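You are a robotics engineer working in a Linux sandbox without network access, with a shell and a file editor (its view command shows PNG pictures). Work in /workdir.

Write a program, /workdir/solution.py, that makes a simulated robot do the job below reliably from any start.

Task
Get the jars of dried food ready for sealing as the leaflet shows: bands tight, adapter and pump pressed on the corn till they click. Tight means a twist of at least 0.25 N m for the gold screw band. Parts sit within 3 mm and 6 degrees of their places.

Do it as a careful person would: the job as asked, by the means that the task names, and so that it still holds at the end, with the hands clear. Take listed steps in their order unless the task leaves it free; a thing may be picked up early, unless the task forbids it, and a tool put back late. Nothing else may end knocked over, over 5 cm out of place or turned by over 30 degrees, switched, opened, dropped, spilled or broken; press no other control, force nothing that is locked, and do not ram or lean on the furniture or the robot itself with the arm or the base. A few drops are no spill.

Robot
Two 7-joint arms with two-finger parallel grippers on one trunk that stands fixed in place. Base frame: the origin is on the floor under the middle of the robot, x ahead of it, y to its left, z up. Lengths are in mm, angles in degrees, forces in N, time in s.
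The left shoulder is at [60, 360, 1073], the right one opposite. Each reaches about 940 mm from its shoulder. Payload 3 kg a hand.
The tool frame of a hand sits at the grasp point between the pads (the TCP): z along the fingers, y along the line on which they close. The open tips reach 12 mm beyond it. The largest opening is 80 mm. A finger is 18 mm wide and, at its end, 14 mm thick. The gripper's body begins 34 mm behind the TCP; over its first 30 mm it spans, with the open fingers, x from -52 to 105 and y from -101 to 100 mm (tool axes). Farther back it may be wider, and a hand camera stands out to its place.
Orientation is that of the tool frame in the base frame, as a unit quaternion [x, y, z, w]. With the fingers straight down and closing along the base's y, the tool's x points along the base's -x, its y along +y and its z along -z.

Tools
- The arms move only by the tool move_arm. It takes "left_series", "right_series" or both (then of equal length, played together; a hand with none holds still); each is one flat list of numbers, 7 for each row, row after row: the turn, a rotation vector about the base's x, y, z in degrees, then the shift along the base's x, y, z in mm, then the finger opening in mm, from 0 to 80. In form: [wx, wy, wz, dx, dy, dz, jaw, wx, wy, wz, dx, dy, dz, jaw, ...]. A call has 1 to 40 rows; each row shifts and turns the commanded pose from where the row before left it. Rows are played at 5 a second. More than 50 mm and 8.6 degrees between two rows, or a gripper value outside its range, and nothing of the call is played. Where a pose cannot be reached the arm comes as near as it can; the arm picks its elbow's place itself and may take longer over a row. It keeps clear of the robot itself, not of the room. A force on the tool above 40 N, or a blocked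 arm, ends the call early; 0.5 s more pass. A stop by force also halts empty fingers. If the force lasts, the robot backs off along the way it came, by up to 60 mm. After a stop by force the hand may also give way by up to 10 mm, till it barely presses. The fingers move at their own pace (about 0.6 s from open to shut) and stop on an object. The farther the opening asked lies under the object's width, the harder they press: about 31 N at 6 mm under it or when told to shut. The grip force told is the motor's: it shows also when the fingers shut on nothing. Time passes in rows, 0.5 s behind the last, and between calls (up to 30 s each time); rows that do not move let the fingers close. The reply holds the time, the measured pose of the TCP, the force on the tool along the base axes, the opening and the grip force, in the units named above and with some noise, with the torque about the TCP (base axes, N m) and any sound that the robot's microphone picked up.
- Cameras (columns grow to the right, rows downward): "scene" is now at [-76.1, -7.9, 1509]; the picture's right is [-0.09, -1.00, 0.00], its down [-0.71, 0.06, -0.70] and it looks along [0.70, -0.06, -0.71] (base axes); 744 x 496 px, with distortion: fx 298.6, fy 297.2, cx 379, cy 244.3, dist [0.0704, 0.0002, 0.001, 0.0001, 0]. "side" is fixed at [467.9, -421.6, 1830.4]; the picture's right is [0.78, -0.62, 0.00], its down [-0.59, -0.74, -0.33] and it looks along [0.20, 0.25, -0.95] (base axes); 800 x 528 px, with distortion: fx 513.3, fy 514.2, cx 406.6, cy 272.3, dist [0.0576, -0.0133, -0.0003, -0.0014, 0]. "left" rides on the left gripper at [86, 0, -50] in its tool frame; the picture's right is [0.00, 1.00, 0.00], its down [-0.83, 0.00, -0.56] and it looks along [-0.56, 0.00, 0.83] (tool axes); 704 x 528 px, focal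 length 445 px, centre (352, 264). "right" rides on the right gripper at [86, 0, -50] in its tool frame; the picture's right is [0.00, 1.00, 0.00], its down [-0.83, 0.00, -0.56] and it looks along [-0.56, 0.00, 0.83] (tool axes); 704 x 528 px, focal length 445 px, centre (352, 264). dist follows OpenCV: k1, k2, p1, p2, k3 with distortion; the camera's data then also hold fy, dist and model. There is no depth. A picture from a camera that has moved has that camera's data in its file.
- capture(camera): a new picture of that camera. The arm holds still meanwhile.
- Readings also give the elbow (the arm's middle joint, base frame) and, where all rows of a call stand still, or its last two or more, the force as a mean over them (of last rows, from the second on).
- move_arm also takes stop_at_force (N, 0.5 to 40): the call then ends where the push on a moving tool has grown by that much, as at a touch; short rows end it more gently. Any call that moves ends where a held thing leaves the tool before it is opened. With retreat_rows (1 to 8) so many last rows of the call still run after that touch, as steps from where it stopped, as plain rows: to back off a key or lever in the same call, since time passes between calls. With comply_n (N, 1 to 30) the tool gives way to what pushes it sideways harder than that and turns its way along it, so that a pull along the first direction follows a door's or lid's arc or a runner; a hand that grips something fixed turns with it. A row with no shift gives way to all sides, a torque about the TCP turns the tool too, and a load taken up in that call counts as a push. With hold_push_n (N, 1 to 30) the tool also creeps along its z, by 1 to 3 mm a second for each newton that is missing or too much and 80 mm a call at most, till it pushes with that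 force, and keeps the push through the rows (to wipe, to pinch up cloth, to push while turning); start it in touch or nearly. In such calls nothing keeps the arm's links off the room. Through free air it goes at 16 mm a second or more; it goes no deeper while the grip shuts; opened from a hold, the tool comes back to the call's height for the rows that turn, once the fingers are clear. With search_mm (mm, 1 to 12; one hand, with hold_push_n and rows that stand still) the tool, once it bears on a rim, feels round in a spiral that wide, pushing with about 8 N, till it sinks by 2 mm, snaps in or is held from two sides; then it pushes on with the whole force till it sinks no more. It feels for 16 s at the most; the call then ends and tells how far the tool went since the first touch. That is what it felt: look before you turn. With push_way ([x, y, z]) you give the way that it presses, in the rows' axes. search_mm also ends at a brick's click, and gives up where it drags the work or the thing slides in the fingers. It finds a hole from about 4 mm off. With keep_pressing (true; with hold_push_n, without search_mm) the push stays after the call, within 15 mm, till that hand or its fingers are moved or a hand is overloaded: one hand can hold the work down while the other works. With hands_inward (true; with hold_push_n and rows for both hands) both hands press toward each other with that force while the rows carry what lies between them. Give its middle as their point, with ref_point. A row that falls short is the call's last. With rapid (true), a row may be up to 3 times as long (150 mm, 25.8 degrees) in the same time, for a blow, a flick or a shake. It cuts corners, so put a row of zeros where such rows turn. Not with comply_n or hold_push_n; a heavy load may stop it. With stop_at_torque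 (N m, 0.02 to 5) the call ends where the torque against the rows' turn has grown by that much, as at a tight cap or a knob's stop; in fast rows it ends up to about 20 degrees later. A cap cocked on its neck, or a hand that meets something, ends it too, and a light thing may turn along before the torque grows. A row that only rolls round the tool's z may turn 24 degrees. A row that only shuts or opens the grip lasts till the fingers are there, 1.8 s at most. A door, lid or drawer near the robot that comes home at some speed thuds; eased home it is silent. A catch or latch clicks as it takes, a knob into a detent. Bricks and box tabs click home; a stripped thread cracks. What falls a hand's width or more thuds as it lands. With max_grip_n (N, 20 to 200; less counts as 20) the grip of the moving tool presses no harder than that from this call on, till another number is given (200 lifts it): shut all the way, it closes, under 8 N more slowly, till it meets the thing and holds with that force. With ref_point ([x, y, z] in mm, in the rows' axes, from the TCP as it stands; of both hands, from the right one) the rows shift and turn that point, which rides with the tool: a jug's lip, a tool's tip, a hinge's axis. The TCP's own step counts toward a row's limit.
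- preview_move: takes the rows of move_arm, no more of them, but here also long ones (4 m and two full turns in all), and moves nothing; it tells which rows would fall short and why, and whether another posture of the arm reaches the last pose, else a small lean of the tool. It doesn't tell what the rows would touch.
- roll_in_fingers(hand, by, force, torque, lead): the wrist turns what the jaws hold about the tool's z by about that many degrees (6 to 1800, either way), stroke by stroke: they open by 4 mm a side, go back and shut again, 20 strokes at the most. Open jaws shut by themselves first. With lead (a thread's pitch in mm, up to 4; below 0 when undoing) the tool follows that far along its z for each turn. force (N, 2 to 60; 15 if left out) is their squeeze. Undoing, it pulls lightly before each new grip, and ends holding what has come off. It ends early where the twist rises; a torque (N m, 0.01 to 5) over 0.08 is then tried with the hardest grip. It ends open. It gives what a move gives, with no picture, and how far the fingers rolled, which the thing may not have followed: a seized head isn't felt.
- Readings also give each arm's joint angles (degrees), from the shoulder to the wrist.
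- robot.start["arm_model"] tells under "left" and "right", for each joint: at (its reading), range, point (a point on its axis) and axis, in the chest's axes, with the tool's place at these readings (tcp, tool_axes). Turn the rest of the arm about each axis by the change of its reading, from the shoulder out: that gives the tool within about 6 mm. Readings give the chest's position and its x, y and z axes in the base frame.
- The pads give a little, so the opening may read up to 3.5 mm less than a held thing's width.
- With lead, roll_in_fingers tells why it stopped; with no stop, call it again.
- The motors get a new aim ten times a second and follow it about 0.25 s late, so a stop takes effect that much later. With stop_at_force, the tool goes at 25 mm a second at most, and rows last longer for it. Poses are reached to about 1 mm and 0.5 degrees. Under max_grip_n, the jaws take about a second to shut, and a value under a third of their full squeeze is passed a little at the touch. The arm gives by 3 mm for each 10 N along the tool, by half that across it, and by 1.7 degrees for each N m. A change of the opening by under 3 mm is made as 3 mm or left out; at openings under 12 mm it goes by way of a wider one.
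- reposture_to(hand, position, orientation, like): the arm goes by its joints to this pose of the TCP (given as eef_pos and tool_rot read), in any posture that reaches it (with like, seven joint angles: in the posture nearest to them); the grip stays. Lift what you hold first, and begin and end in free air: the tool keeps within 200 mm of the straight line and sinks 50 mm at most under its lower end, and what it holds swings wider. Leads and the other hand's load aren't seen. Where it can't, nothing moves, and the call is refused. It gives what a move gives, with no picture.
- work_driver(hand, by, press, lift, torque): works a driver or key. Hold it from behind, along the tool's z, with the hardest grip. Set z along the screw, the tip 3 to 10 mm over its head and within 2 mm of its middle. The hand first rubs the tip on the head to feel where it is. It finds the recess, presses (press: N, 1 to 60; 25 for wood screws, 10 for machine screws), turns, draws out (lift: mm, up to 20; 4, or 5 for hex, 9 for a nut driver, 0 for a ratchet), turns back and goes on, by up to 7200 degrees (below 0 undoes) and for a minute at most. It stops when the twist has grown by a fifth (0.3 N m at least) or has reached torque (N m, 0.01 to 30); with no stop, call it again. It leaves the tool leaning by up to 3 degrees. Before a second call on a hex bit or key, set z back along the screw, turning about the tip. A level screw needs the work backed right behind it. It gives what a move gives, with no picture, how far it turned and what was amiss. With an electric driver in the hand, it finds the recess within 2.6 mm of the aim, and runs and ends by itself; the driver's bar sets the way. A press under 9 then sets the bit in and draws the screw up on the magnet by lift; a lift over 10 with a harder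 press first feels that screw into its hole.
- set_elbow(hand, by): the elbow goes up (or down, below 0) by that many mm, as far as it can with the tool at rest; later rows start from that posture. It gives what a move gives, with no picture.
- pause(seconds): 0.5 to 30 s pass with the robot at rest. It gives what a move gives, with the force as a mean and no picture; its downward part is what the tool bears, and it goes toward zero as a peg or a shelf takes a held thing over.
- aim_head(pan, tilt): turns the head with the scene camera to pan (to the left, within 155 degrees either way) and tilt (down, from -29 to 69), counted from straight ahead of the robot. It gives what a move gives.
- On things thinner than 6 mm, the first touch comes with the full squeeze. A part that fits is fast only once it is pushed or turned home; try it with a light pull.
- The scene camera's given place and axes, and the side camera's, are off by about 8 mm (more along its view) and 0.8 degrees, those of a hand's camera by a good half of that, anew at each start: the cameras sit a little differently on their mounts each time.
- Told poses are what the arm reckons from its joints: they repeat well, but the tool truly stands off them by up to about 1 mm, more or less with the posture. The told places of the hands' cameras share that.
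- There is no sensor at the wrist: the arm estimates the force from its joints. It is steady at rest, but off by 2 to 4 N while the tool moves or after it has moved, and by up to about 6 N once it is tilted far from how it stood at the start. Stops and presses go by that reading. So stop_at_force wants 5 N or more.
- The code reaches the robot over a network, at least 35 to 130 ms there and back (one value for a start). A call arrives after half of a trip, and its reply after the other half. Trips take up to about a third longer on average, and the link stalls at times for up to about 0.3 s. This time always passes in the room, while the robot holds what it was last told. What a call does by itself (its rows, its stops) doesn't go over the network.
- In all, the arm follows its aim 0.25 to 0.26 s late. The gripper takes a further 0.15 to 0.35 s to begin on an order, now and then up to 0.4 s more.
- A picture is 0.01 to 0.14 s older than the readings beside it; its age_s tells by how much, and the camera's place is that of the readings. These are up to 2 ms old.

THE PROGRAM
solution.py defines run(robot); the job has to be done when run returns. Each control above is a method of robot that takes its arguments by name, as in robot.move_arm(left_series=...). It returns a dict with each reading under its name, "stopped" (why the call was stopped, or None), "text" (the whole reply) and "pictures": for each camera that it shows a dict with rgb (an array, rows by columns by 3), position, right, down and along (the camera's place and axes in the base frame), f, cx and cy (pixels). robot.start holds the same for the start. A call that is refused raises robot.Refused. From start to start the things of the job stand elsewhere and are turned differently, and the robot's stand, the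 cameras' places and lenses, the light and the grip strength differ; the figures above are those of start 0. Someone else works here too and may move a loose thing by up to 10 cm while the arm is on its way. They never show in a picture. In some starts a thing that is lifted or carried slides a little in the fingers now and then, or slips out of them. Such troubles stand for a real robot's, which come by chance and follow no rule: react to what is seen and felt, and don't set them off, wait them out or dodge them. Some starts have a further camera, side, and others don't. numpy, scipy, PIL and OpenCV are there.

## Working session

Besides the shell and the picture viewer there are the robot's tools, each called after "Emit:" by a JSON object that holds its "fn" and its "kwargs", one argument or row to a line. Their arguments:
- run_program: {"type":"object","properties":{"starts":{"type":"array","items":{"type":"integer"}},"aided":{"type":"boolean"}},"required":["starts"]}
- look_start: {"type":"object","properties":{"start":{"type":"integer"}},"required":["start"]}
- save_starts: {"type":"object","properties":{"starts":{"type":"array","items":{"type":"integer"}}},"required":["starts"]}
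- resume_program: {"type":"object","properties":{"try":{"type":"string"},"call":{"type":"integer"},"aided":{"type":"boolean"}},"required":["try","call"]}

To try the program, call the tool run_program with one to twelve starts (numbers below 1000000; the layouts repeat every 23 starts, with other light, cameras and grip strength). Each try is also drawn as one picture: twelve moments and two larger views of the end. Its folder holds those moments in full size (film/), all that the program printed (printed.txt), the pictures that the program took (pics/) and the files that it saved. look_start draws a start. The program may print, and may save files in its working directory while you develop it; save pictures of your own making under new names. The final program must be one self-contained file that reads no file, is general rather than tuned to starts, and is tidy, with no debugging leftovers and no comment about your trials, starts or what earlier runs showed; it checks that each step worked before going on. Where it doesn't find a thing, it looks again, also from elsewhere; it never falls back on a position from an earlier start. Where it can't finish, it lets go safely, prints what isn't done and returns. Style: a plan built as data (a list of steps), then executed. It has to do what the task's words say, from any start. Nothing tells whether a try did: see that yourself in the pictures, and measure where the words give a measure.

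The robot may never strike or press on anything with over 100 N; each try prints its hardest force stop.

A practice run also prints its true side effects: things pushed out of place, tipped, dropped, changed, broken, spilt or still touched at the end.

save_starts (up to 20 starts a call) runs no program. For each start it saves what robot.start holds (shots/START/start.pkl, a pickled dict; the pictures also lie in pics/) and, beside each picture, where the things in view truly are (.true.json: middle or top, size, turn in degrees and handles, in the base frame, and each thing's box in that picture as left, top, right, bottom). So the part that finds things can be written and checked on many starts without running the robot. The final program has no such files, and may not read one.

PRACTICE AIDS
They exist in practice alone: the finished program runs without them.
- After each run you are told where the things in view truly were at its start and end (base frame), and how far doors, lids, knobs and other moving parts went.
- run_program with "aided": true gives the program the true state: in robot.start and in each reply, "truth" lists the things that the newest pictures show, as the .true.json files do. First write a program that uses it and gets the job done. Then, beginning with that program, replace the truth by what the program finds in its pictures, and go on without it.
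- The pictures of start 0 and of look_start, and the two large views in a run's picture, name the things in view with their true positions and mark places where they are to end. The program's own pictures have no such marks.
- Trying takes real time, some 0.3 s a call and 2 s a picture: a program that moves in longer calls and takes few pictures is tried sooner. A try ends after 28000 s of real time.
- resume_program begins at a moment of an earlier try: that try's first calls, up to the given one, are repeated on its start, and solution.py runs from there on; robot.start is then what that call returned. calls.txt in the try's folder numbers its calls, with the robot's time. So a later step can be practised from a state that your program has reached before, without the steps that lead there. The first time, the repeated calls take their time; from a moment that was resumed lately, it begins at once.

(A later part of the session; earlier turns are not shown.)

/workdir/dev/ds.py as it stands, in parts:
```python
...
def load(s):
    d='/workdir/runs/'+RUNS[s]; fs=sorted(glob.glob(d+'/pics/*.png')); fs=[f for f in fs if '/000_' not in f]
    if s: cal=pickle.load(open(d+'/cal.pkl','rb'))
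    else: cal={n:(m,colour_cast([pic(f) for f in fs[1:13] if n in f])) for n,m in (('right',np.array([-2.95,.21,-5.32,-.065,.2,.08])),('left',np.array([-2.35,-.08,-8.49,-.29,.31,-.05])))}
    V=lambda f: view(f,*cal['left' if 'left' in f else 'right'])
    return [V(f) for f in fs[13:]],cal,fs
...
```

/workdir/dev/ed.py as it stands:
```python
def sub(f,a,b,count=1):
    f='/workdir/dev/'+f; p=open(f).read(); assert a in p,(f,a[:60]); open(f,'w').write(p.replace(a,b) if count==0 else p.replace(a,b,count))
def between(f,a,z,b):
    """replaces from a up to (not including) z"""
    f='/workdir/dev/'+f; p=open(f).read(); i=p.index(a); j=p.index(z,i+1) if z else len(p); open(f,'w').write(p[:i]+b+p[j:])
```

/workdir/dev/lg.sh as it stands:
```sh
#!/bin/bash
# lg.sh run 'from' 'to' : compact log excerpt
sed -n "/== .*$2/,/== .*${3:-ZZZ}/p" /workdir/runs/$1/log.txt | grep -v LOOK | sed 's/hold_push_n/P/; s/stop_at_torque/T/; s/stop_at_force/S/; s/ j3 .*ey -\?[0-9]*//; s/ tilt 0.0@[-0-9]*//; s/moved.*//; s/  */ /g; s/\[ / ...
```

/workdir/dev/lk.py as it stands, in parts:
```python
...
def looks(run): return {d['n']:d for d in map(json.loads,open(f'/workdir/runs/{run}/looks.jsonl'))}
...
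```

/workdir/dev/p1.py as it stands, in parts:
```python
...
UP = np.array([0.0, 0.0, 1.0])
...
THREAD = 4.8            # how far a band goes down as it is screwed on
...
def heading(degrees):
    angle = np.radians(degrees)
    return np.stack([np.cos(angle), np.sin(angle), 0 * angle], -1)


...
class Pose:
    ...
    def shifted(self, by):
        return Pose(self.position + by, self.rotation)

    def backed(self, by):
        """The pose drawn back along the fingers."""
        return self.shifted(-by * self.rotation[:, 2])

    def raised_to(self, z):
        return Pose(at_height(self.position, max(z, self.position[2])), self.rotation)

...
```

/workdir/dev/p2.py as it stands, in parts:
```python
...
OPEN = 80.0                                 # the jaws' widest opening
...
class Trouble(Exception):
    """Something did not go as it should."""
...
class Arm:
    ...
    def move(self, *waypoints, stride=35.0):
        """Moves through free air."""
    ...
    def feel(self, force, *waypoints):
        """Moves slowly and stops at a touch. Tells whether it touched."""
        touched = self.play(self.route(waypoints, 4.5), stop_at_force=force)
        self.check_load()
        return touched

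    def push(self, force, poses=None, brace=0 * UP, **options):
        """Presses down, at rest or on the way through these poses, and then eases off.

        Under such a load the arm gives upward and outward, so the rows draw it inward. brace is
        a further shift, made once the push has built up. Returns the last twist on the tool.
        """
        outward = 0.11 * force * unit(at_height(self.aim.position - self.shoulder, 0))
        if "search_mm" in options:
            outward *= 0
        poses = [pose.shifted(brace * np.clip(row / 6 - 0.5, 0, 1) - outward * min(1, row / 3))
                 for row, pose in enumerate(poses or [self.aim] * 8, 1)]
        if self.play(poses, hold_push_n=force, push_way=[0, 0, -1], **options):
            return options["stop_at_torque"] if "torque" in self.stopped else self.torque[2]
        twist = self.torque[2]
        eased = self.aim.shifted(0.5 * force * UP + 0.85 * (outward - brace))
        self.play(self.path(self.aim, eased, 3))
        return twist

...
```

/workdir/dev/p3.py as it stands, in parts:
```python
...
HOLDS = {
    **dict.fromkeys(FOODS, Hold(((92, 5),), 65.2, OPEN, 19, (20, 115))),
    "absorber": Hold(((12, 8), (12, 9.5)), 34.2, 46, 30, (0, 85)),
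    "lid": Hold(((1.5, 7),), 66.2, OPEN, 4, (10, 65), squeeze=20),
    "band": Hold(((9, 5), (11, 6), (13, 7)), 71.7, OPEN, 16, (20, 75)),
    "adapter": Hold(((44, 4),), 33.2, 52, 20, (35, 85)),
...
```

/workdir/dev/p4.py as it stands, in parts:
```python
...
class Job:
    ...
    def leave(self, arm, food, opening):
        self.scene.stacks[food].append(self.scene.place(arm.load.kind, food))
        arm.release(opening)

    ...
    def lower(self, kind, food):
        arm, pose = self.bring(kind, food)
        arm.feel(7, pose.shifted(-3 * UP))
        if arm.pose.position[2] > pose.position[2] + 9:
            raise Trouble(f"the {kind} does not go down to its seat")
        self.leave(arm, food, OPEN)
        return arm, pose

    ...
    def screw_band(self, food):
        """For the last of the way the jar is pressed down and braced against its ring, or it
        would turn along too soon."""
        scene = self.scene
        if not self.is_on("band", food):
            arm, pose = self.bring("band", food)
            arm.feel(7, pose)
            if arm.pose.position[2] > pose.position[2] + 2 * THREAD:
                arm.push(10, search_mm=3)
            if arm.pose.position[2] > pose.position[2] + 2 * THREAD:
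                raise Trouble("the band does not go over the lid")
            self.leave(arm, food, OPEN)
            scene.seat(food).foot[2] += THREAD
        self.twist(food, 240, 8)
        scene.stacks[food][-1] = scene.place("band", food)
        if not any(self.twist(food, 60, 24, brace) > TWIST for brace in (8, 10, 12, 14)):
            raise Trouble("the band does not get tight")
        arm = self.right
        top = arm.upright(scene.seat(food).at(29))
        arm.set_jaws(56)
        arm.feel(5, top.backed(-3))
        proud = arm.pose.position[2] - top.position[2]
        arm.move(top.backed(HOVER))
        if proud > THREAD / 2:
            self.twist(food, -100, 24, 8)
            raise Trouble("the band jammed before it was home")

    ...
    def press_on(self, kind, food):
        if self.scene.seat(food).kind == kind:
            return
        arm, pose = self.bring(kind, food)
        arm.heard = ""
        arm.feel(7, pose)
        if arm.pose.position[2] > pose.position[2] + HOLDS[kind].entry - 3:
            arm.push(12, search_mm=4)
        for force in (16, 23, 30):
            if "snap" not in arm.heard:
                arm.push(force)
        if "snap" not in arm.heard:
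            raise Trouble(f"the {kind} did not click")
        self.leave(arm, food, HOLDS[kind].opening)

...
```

```bash
cd /workdir/dev; python - <<'E'
from ed import *
sub('p2.py','''        if "search_mm" in options:
            outward *= 0
''','')
sub('p2.py','    def push(','''    def probe(self, goal, short, spacing):
        """Feels its way down to a pose, or at most so far short of it. Where something is in the
        way, it tries at spots round about. Unlike rubbing, this does not shake the work."""
        for number in range(24):
            spot = goal.shifted(0.6 * spacing * np.sqrt(number) * heading(137.5 * number))
            if number:
                lifted = self.aim.shifted(2 * UP)
                self.move(lifted, spot.raised_to(lifted.position[2]))
            self.feel(6, spot)
            if self.pose.position[2] < goal.position[2] + short:
                return
        raise Trouble(f"the {self.load.kind} does not go down to its seat")

    def push(''')
sub('p4.py','''        arm.feel(7, pose.shifted(-3 * UP))
        if arm.pose.position[2] > pose.position[2] + 9:
            raise Trouble(f"the {kind} does not go down to its seat")
''','''        arm.probe(pose.shifted(-3 * UP), 12, 1.5)
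''')
between('p4.py','''            arm.feel(7, pose)
            if arm.pose.position[2] > pose.position[2] + 2 * THREAD:''','''            self.leave(arm, food, OPEN)
            scene.seat''','''            arm.probe(pose, 2 * THREAD, 1)
''')
between('p4.py','''        arm.feel(7, pose)
        if arm.pose.position[2] > pose.position[2] + HOLDS''','''            if "snap" not in arm.heard:
                arm.push''','''        arm.probe(pose.shifted((HOLDS[kind].entry - 7) * UP), 3, 1.8)
        for force in (20, 25, 30, 30):
''')
sub('p4.py','''        arm.feel(5, top.backed(-3))
''','''        arm.move(top.backed(2 * THREAD))
        arm.feel(8, top.backed(-3))
''')
E
python - <<'E'
import json,glob,numpy as np
for r in sorted(glob.glob('/workdir/runs/02[49]*')):
    L=[json.loads(l) for l in open(r+'/looks.jsonl')]; S=[json.loads(l) for l in open(r+'/steps.jsonl')]; c=[s['call'] for s in S if 'lid' in s['title']]
    if not c: continue
    def off(d): return {j['name'][13:17]:min((np.subtract(a['centre'],j['centre'])[:2].astype(int).tolist() for a in d['truth'] if 'absorber' in a['name']),key=np.linalg.norm) for j in d['truth'] if 'dried' in j['name']}
    a=off([d for d in L if d['n']>c[0]][0]); b=off(L[-1]); print(r[14:],*[f'{k} {a[k]}>{b[k]}'.replace(', ',',') for k in a])
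E
bash lg.sh 029_start5 'absorber on the peas' 'lay a lid' | grep 'sight' | grep -v '75[0-9]\.[0-9]\]\|74[0-9]\.' | cut -c1-90;  bash lg.sh 029_start7 'stand the corn' 'stand the carrots' | grep -B6 TROUBLE | cut -c1-120
```

```text
024_start0 corn [-1,0]>[-1,0] peas [-1,0]>[1,0] carr [-1,1]>[0,0] beet [-1,0]>[0,1]
024_start1 corn [-1,0]>[-1,0] peas [0,1]>[1,0] carr [1,1]>[1,1] beet [0,0]>[0,0]
029_start1 corn [0,0]>[-2,-1] peas [1,0]>[0,-1] carr [-1,0]>[-1,0] beet [0,2]>[1,0]
029_start22 corn [0,0]>[0,0] peas [1,-1]>[1,-11] carr [0,-1]>[5,3] beet [1,0]>[-4,2]
029_start5 corn [-1,0]>[-1,-2] peas [0,1]>[0,0] carr [0,0]>[2,0] beet [0,0]>[2,0]
029_start7 corn [0,1]>[0,1] peas [0,0]>[0,0] carr [-1,0]>[-1,0] beet [-1,-1]>[-3,7]
 sight peas [603. 84.3 808. ] e0.91 c0.69 err [1. 0.3 0. ] 
 sight peas [603.3 84.3 808. ] e1.00 c0.10 err [1.3 0.3 0. ] 
 sight absorber [602.5 84.9 835. ] e1.15 c1.00 err [0.5 -0.1 -0. ] 
 sight corn [588.9 -29.9 808. ] e0.95 c0.58 err [0.9 0.1 0. ] 
 sight corn [589. -30. 808.] e1.06 c0.09 err [1. -0. 0.] 
 sight absorber [590.5 -29.1 835. ] e1.15 c0.99 err [0.5 -0.1 -0. ] 
 sight corn [588.4 -29.8 808. ] e1.00 c0.07 err [0.4 0.2 -0. ] 
 sight absorber [587.5 -29.5 835. ] e1.07 c1.00 err [0.5 0.5 -0. ] 
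 sight carrots [717.4 70.2 808. ] e0.87 c0.71 err [0.4 0.2 -0. ] 
 sight carrots [717.4 70.1 808. ] e0.93 c0.12 err [0.4 0.1 -0. ] 
 sight absorber [717.2 71.6 835. ] e1.17 c1.00 err [1.2 0.6 -0. ] 
 sight carrots [717.2 70. 808. ] e0.92 c0.10 err [0.2 -0. -0. ] 
 sight absorber [717.9 70.2 835. ] e1.15 c1.00 err [0.9 0.2 -0. ] 
 sight beets [702.2 -43.6 808. ] e1.02 c0.70 err [0.2 0.4 -0. ] 
 sight beets [702.3 -43.6 808. ] e1.00 c0.14 err [0.3 0.4 -0. ] 
 sight absorber [702.8 -45. 835. ] e1.17 c1.00 err [0.8 -0. -0. ] 
 sight beets [702. -42.8 808. ] e0.90 c0.08 err [0. 1.2 -0. ] 
 sight absorber [701.9 -43. 835. ] e1.11 c1.00 err [-0.1 1. -0. ] 
 #102 259s l move2 max_grip_n=200 [655.8 213.6 841.8] F [-2 2 0] Tz 0.01 w 65.1 
 #103 263s l move17 [634.1 -101.9 970.7] F [-2 1 -2] Tz 0.26 w 64.5 
 load [-0.3 -0. 4.8] pitch -0.6 corn [634.3 -101.8 922.9] tilt 0.6@-104 e0.58 c0.44 err [0.3 0.2 7.9]
 sight corn ring [632.4 -83. 768.3] e0.99 c0.96 
 #105 265s l move5 [632.2 -83.2 881. ] F [-3 1 -2] Tz 0.04 w 64.5 
 #106 266s l move7 S=7 [632.5 -82.8 873.5] F [-2 1 -3] Tz 0.12 w 64.5 row 4 (left): TOUCH as was asked; the commande
 !! TROUBLE the corn does not go down to its seat
```

```bash
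cd /workdir/dev; wc -l p*.py
```

```text
  637 p1.py
  297 p2.py
  204 p3.py
  436 p4.py
   33 pl.py
 1607 total
```

```bash
cd /workdir/dev; cat p2.py
```

```text
# ---------------------------------------------------------------------------------------------
# Moving
# ---------------------------------------------------------------------------------------------

OPEN = 80.0                                 # the jaws' widest opening
FULL_SQUEEZE = 200                          # as a limit of the grip, this lifts it
REACH = 712.0                               # from the shoulder to the middle of the wrist
UPPER_ARM, FOREARM = 326.6, 392.8
WRIST_SPAN = 148.0                          # how far the tool may roll from its middle position
CAMERA = np.array([86.0, 0.0, -50.0])       # the hand camera in the tool's frame
CAMERA_AXIS = np.array([-0.5624, 0.0, 0.8268])
HAND_BODY = np.array([[(-24, -102, -60), (24, 102, -34)], [(-33, -102, -100), (33, 102, -60)],
                      [(-53, -20, -86), (114, 20, -44)], [(-48, -48, -290), (48, 48, -100)]])


class Trouble(Exception):
    """Something did not go as it should."""


def attitude(yaw, pitch=0.0):
    """Fingers down, the camera toward the robot at yaw 0. A negative pitch lifts the camera."""
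    return turn([0, 0, yaw]) @ turn([0, 180 - pitch, 0])


def watching(target, distance, rotation):
    """The pose of this orientation in which the camera looks at a target."""
    return Pose(target - rotation @ (CAMERA + distance * CAMERA_AXIS), rotation)


def swing(start, end):
    """The shortest turn that takes one direction to another."""
    axis = np.cross(start, end)
    angle = np.degrees(np.arctan2(np.linalg.norm(axis), start @ end))
    return angle * (unit(axis) if np.linalg.norm(axis) > 1e-6 else spokes(start, 1)[0])


def lean_of(pose):
    return float(np.linalg.norm(swing(-UP, pose.rotation[:, 2])))


def finger_boxes(opening):
    """The fingers as boxes (low corner, high corner) in the tool's frame."""
    half = opening / 2
    finger = np.array([[(-9, half, -10), (9, half + 14.5, 12)],
                       [(-11, half + 3, -34), (11, half + 27, -10)]])
    return np.concatenate([finger, np.sort(finger * [1, -1, 1], axis=1)])


def hand_boxes(opening):
    return np.concatenate([finger_boxes(opening), HAND_BODY])


def corners(boxes):
    return boxes[:, list(product((0, 1), repeat=3)), [0, 1, 2]]


def clearance(pose, opening, points):
    """How near the hand comes to any of these points."""
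    boxes = hand_boxes(opening)
    local = pose.to_tool(points)[:, None]
    outside = np.maximum(np.maximum(boxes[:, 0] - local, local - boxes[:, 1]), 0)
    return float(np.sqrt((outside ** 2).sum(-1).min(initial=1e4)))


class Arm:
    """One arm with its gripper and camera. aim is the commanded pose, pose the measured one."""

    def __init__(self, robot, name):
        self.robot, self.name = robot, name
        self.side = 1 if name == "left" else -1
        self.shoulder = np.array([60.0, 360.0 * self.side, 1073.0])
        self.mount = np.zeros(6)
        self.cast = colour_cast([robot.start["pictures"][name]])
        self.load = None
        self.heard = ""
        self.read(robot.start)
        self.aim, self.jaw = self.pose, OPEN

    def read(self, reply):
        rotation = Rotation.from_quat(reply[f"{self.name}_tool_rot"]).as_matrix()
        self.pose = Pose(np.array(reply[f"{self.name}_eef_pos"], float), rotation)
        self.joints = list(reply[f"{self.name}_joint angles"])
        self.width = reply[f"{self.name}_gripper_width"]
        self.force = np.array(reply[f"{self.name}_contact_force"], float)
        self.torque = np.array(reply[f"{self.name}_wrist_torque"], float)
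        self.stopped = reply["stopped"]
        self.heard += " ".join(line for line in reply["text"].splitlines() if "heard" in line)

    # -- what it can reach

    def middle_yaw(self, position):
        return bearing(position - self.shoulder) - 45 * self.side

    def posture(self, pose):
        """With the elbow up: the wrist's distance from the shoulder, its bend and its roll."""
        fingers = pose.rotation[:, 2]
        forearm = last_joint = pose.position - 207 * fingers - self.shoulder
        for _ in range(3):
            offset = unit(forearm - (forearm @ fingers) * fingers)
            wrist = last_joint - 88 * offset
            length, ahead = np.linalg.norm(wrist), unit(at_height(wrist, 0))
            cosine = (length ** 2 + FOREARM ** 2 - UPPER_ARM ** 2) / (2 * length * FOREARM)
            dip = 0.21 + np.arccos(min(cosine, 1)) - np.arcsin(wrist[2] / length)
            forearm = np.cos(dip) * ahead - np.sin(dip) * UP
        downward = np.degrees(-fingers @ (np.sin(dip) * ahead + np.cos(dip) * UP))
        sideways = 40 * (fingers[0] * ahead[1] - fingers[1] * ahead[0]) ** 2
        return length, downward + sideways, wrap(bearing(-offset @ pose.rotation) + 45 * self.side)

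    def slack(self, pose):
        """How far this pose is from the arm's limits; below 0 beyond them."""
        length, bend, roll = self.posture(pose)
        return min(REACH - length, 3 * (bend - 8), 2 * (WRIST_SPAN - abs(roll)))

    def wrist(self, pose):
        """The tool's lean as a rotation vector, and its roll from the wrist's middle position."""
        lean = swing(-UP, pose.rotation[:, 2])
        yaw = bearing(-turn(-lean) @ pose.rotation[:, 0])
        roll = self.posture(pose)[2]
        return lean, roll + wrap(yaw - self.middle_yaw(pose.position) - roll)

    def posed(self, position, lean, roll):
        return Pose(position, turn(lean) @ attitude(self.middle_yaw(position) + roll))

    def upright(self, position, roll=0.0):
        return self.posed(position, np.zeros(3), roll)

    def across(self, position, line):
        """The upright pose in which the jaws shut along a line."""
        return self.upright(position, (bearing(line) - self.middle_yaw(position)) % 180 - 90)

    def pointing(self, target, distance, roll):
        """A pose that points the fingers at a target, as upright as the arm's length allows."""
        sideways = unit(np.cross(target - self.shoulder, UP))
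        poses = [self.posed(target + distance * turn(lean * sideways) @ UP, lean * sideways, roll)
                 for lean in range(0, 50, 5)]
        return next((pose for pose in poses if self.slack(pose) > 30), poses[-1])

    def viewpoint(self, target, distance):
        """A pose from which the camera looks down on a target."""
        def cost(pose):
            slant = np.linalg.norm(swing(-UP, pose.rotation @ CAMERA_AXIS))
            outward = pose.rotation[:, 2] @ unit(at_height(target - self.shoulder, 0))
            return (slant + 0.4 * lean_of(pose) + 5 * max(0, 30 - self.slack(pose))
                    + 0.05 * abs(self.wrist(pose)[1]) + 50 * max(0, -outward))

        return min((watching(target, distance, attitude(yaw, pitch))
                    for yaw in range(0, 360, 15) for pitch in (0, -12, -24)), key=cost)

    # -- motion

    def path(self, start, end, stride=35.0, twist=8.0):
        """Poses on the straight way between two poses, turning the way the wrist can."""
        first, last = (np.hstack([pose.position, *self.wrist(pose)]) for pose in (start, end))
        change = last - first
        swung = self.middle_yaw(end.position) - self.middle_yaw(start.position)
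        count = max(np.linalg.norm(change[:3]) / stride,
                    (np.linalg.norm(change[3:6]) + abs(change[6] + swung) + abs(swung) / 3) / twist)
        steps = np.linspace(first, last, int(count) + 2)[1:]
        return [self.posed(step[:3], step[3:6], step[6]) for step in steps]

    def route(self, waypoints, stride):
        legs = zip((self.aim, *waypoints), waypoints)
        return [pose for start, end in legs for pose in self.path(start, end, stride)]

    def play(self, poses, **options):
        """Moves through these poses, one to a row. Tells whether the motion was stopped."""
        for first in range(0, len(poses), 40):
            rows = []
            for pose in poses[first:first + 40]:
                rows += [*turn_between(self.aim.rotation, pose.rotation),
                         *(pose.position - self.aim.position), self.jaw]
                self.aim = pose
            series = {f"{self.name}_series": [float(value) for value in rows]}
            self.read(self.robot.move_arm(**series, **options))
            self.follow_up()
            if self.stopped:
                return True
        return False

    def follow_up(self):
        """Draws the aim toward the measured pose, which scatters a little about the true aim."""
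        shift = self.pose.position - self.aim.position
        twist = turn_between(self.aim.rotation, self.pose.rotation)
        lost = self.stopped or np.linalg.norm(shift) > 1.6 or np.linalg.norm(twist) > 1.2
        share = 1.0 if lost else 0.3
        self.aim = self.aim.turned(share * twist, self.aim.position).shifted(share * shift)

    def move(self, *waypoints, stride=35.0):
        """Moves through free air."""
        stopped = self.play(self.route(waypoints, stride))
        self.check_load()
        if stopped:
            raise Trouble(f"the {self.name} arm was stopped: {self.stopped}")
        if np.linalg.norm(self.pose.position - waypoints[-1].position) > 12:
            raise Trouble(f"the {self.name} arm fell short")

    def feel(self, force, *waypoints):
        """Moves slowly and stops at a touch. Tells whether it touched."""
        touched = self.play(self.route(waypoints, 4.5), stop_at_force=force)
        self.check_load()
        return touched

    def probe(self, goal, short, spacing):
        """Feels its way down to a pose, or at most so far short of it. Where something is in the
        way, it tries at spots round about. Unlike rubbing, this does not shake the work."""
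        for number in range(24):
            spot = goal.shifted(0.6 * spacing * np.sqrt(number) * heading(137.5 * number))
            if number:
                lifted = self.aim.shifted(2 * UP)
                self.move(lifted, spot.raised_to(lifted.position[2]))
            self.feel(6, spot)
            if self.pose.position[2] < goal.position[2] + short:
                return
        raise Trouble(f"the {self.load.kind} does not go down to its seat")

    def push(self, force, poses=None, brace=0 * UP, **options):
        """Presses down, at rest or on the way through these poses, and then eases off.

        Under such a load the arm gives upward and outward, so the rows draw it inward. brace is
        a further shift, made once the push has built up. Returns the last twist on the tool.
        """
        outward = 0.11 * force * unit(at_height(self.aim.position - self.shoulder, 0))
        poses = [pose.shifted(brace * np.clip(row / 6 - 0.5, 0, 1) - outward * min(1, row / 3))
                 for row, pose in enumerate(poses or [self.aim] * 8, 1)]
        if self.play(poses, hold_push_n=force, push_way=[0, 0, -1], **options):
            return options["stop_at_torque"] if "torque" in self.stopped else self.torque[2]
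        twist = self.torque[2]
        eased = self.aim.shifted(0.5 * force * UP + 0.85 * (outward - brace))
        self.play(self.path(self.aim, eased, 3))
        return twist

    def travel(self, goal, ceiling):
        """Goes to a pose with the hand and its load above the ceiling on the way."""
        points = corners(hand_boxes(OPEN)).reshape(-1, 3)
        if self.load:
            points = np.concatenate([points, self.load.skin()])
        hang = max(-(points @ pose.rotation[2]).min()
                   for pose in [self.aim] + self.path(self.aim, goal))
        height = ceiling + hang
        self.move(self.aim.raised_to(height), goal.raised_to(height), goal)

    def raise_elbow(self):
        """Takes the elbow back to straight up. The hand may swing meanwhile."""
        like = [-bearing(self.aim.position - self.shoulder), 0, 0, 120, 0, 60, self.joints[6]]
        self.read(self.robot.reposture_to(
            hand=self.name, position=self.aim.position.tolist(), like=like,
            orientation=Rotation.from_matrix(self.aim.rotation).as_quat().tolist()))
        self.follow_up()

    def set_jaws(self, opening, **options):
        self.jaw = opening
        for _ in range(3):
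            before = self.width
            self.play([self.aim] * 2, **options)
            if abs(self.width - opening) < 2 or abs(self.width - before) < 0.6:
                break

    def grip(self, pose, width, squeeze=FULL_SQUEEZE):
        """Feels its way to a pose and shuts the jaws on something of this width."""
        if self.feel(8, pose.backed(-0.8 * pose.to_tool(self.aim.position)[2]), pose):
            raise Trouble("the fingers met something on their way in")
        opening = self.jaw
        self.set_jaws(0, max_grip_n=squeeze)
        shut = self.width
        if abs(shut - width) > 3:
            self.set_jaws(opening)
            raise Trouble(f"the jaws shut to {shut:.0f} mm instead of {width:.0f} mm")

    def release(self, opening):
        """Lets go and draws the hand back."""
        self.load = None
        self.set_jaws(opening)
        self.move(self.aim.backed(HOVER), stride=20)

    def find_load(self, view):
        """Sees how the load sits between the jaws, and leaves it out of the picture's account."""
        axes, thing = self.pose.rotation, self.pose.carrying(self.load)
        kept, slid = (fit(view, guess, (3, 0.2, 3, 0.3, 4, 0), axes)
                      for guess in (thing, slide_to_edges(view, thing, 5, axes.T[[0, 2]])))
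        thing = slid if slid.edges > kept.edges + 0.15 else kept
        if thing.edges > 0.5:
            self.load = self.pose.holding(thing)
        view.hide(self.pose.carrying(self.load).skin())

    def check_load(self):
        if self.load and self.width < HOLDS[self.load.kind].width - 6:
            kind, self.load = self.load.kind, None
            raise Trouble(f"the {kind} slipped out of the fingers")

    def look(self):
        """A picture from the hand's camera, with the fingers left out of account."""
        picture = self.robot.capture(camera=self.name)["pictures"][self.name]
        view = View(picture, self.mount, self.cast)
        view.hide(*self.pose.to_base(corners(finger_boxes(self.width) + np.array([[-1], [1]]))))
        return view
```

```bash
cd /workdir/dev; cat p3.py
```

```text
# ---------------------------------------------------------------------------------------------
# What is on the table, and how to take it
# ---------------------------------------------------------------------------------------------

@dataclass(frozen=True)
class Hold:
    """How a part is held and brought to its seat."""
    grips: tuple        # where on its axis the pads bear, and how far beyond the TCP: best first
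    width: float        # what the jaws read on it
    opening: float      # of the jaws round it
    entry: float        # how far over its place it may first touch
    peek: tuple         # how far beside and over its place the camera sees past it to the seat
    pitches: tuple = (0, -10, 10, -20, 20, -30)
    squeeze: float = FULL_SQUEEZE


HOLDS = {
    **dict.fromkeys(FOODS, Hold(((92, 5),), 65.2, OPEN, 19, (20, 115))),
    "absorber": Hold(((12, 8), (12, 9.5)), 34.2, 46, 30, (0, 85)),
    "lid": Hold(((1.5, 7),), 66.2, OPEN, 4, (10, 65), squeeze=20),
    "band": Hold(((9, 5), (11, 6), (13, 7)), 71.7, OPEN, 16, (20, 75)),
    "adapter": Hold(((44, 4),), 33.2, 52, 20, (35, 85)),
    "pump": Hold(tuple(product((80, 88, 60, 30), (3, 8))), 39.3, 50, 10, (0, 22),
                 (45, 35, 55, 25, 75, -75, 90, -90, 105, -105, 120, -120)),
}
HOVER = 65.0            # how far short of a grasp the hand stops to look


class Scene:
    """What is known of the table. A stack is a ring of the holder and all that stands in it."""

    def __init__(self):
        self.holder = None
        self.trays = []
        self.loose = []
        self.stacks = {food: [Thing(food + " ring", (TABLE + BOARD) * UP)] for food in FOODS}

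    def set_holder(self, holder):
        self.holder = holder
        for food in FOODS:
            self.set_stack(food, ring_of(holder, food).foot)

    def set_stack(self, food, middle):
        self.stacks[food] = [thing.over(middle) for thing in self.stacks[food]]

    def place(self, kind, food):
        """A part where it is to end."""
        return Thing(kind, self.stacks[food][0].at(LEVELS[kind]))

    def seat(self, food):
        """The part on which the next one is centred."""
        return [thing for thing in self.stacks[food] if thing.kind != "absorber"][-1]

    def placed(self):
        return sum(self.stacks.values(), [])

    def ceiling(self):
        """A height at which nothing is in the way."""
        if not self.trays:
            return TABLE + 135
        return max(thing.skin()[:, 2].max() for thing in self.loose + self.placed()) + 15

    def floor(self, points):
        """These points, set down on the table, a tray or the holder's board."""
        points = np.array(points, float)
        points[..., 2] = TABLE
        for slab, level in [(tray, TRAY) for tray in self.trays] + [(self.holder, BOARD)]:
            points[..., 2] = np.where(slab.distance(points) < 0, TABLE + level, points[..., 2])
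        return points

    def obstacles(self, thing):
        """Points on all that stands round a thing."""
        others = [other for other in self.loose + self.placed() if not other.overlaps(thing)]
        return np.concatenate([other.skin() for other in others + self.trays + [self.holder]]
                              + [tray.skin(7) for tray in self.trays])


@dataclass(frozen=True, eq=False)
class Grasp:
    """A way to take a thing or to set it down."""
    cost: float
    arm: Arm = None
    thing: Thing = None
    pose: Pose = None


NO_GRASP = Grasp(np.inf)


def cheapest(grasps):
    return min(grasps, key=lambda grasp: grasp.cost, default=NO_GRASP)


def load_for(kind, pitch, height, depth):
    """A part in the tool's frame, as it is meant to sit between the jaws."""
    axis = UP @ attitude(0, pitch)
    return Thing(kind, depth * UP - height * axis, axis)


def pose_for(load, thing, rotation):
    """The tool's pose, near to the given orientation, that makes the load lie as the thing does."""
    rotation = turn(swing(rotation @ load.axis, thing.axis)) @ rotation
    return Pose(thing.foot - rotation @ load.foot, rotation)


class Site:
    """A thing, or the place for one, with what stands round it."""

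    def __init__(self, scene, thing):
        self.thing = thing
        self.floor = scene.floor(thing.middle)[2]
        self.leftward = thing.middle[1] - scene.holder.middle[1]
        points = scene.obstacles(thing)
        self.points = points[np.linalg.norm(points[:, :2] - thing.middle[:2], axis=1) < 230]

    def approach(self, arm, load):
        """Of all the tool's poses round the thing's axis, the one with most room and reach."""
        thing, opening = self.thing, HOLDS[self.thing.kind].opening
        hand = corners(hand_boxes(opening)).reshape(-1, 3)
        first = pose_for(load, thing, attitude(0))
        crossing = (max(0, -self.leftward * arm.side) / 90) ** 4
        grasps = []
        for spin in range(0, 360, 10):
            pose = first.turned(spin * thing.axis, thing.foot)
            if lean_of(pose) > 60 or pose.to_base(hand)[:, 2].min() < self.floor + 1.2:
                continue
            spare = min(arm.slack(pose), arm.slack(pose.raised_to(TABLE + 220)))
            room = clearance(pose, opening, self.points) if spare > 0 else 0
            if room > 1.2 and clearance(pose.backed(HOVER), opening, self.points) > 5:
                cost = (lean_of(pose) + 150 / room + 0.5 * max(0, 20 - spare)
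                        + 0.03 * abs(arm.wrist(pose)[1]) + crossing)
                grasps.append(Grasp(cost, arm, thing, pose))
        return cheapest(grasps)


def plan_grasp(scene, arms, things, place):
    """The best way to take one of these things so that it can be set down at a place."""
    hold, target = HOLDS[place.kind], Site(scene, place)
    sources = [Site(scene, thing) for thing in things]
    grasps = []
    for (rank, grip), pitch, arm in product(enumerate(hold.grips), hold.pitches, arms):
        load = load_for(place.kind, pitch, *grip)
        if clearance(Pose(np.zeros(3), np.eye(3)), OPEN, load.skin()) < 2:
            continue
        extra = 8 * rank + target.approach(arm, load).cost
        if extra < cheapest(grasps).cost:
            take = cheapest(site.approach(arm, load) for site in sources)
            grasps.append(replace(take, cost=take.cost + extra))
    return cheapest(grasps)


def free_spots(scene, thing):
    """Ways to lay a thing down on the trays, with room round it and near to the holder."""
    points = scene.obstacles(thing)[::3, :2]
    lying = thing.kind == "pump"
    height = thing.shape.radius if lying else thing.shape.height / 2
    spots = []
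    for tray in scene.trays:
        cells = np.array([tray.point(x, y) for x, y in product(range(-120, 121, 10), repeat=2)])
        room = np.linalg.norm(cells[:, None, :2] - points, axis=-1).min(1)
        far = np.linalg.norm(cells[:, :2] - [500, scene.holder.middle[1]], axis=1)
        best = (np.minimum(room, 90) - 0.1 * far).argmax()
        middle = at_height(cells[best], TABLE + TRAY + height)
        if room[best] > (thing.shape.height / 2 if lying else thing.shape.radius) + 8:
            spots += [Thing(thing.kind, middle - axis * thing.shape.height / 2, axis)
                      for axis in (heading(np.arange(0, 360, 30)) if lying else [UP])]
    return spots


def plan_relay(scene, arms, thing, food):
    """A grasp of a thing, and a free spot for it from which it is easy to take to its seat."""
    plans = [(NO_GRASP, None)]
    for arm in arms:
        spot = plan_grasp(scene, [arm], free_spots(scene, thing), scene.place(thing.kind, food))
        if spot.arm:
            plans.append((plan_grasp(scene, arms, [thing], spot.thing), spot.thing))
    return min(plans, key=lambda plan: plan[0].cost)


def strain(arm, holder, lean):
    """By how much an arm with its fingers at this lean is too short for the farthest ring."""
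    top = max((ring_of(holder, food).at(190) for food in FOODS),
              key=lambda point: apart(point, arm.shoulder))
    return max(0, 10 - arm.slack(arm.posed(top, lean * unit(np.cross(top - arm.shoulder, UP)), 0)))


def plan_pull(scene, left, right):
    """The least shift of the holder between the trays that brings its rings within easy reach."""
    points = np.concatenate([thing.skin() for thing in scene.trays + scene.loose])
    front = max(tray.skin()[:, 0].min() for tray in scene.trays)
    gap = min(scene.holder.distance(points).min() - 1, 4)
    options = []
    for direction in range(156, 205, 2):
        for length in range(0, 250, 5):
            shift = length * heading(direction)
            holder = replace(scene.holder, middle=scene.holder.middle + shift)
            room = holder.distance(points).min()
            if length and (room < gap or holder.middle[0] < front + 65):
                break
            cost = 4 * strain(right, holder, 0) + strain(left, holder, 20) + 0.2 * length
            options.append((cost - 0.3 * min(room, 12) * (length > 0), shift))
    return min(options, key=lambda option: option[0])[1]
```

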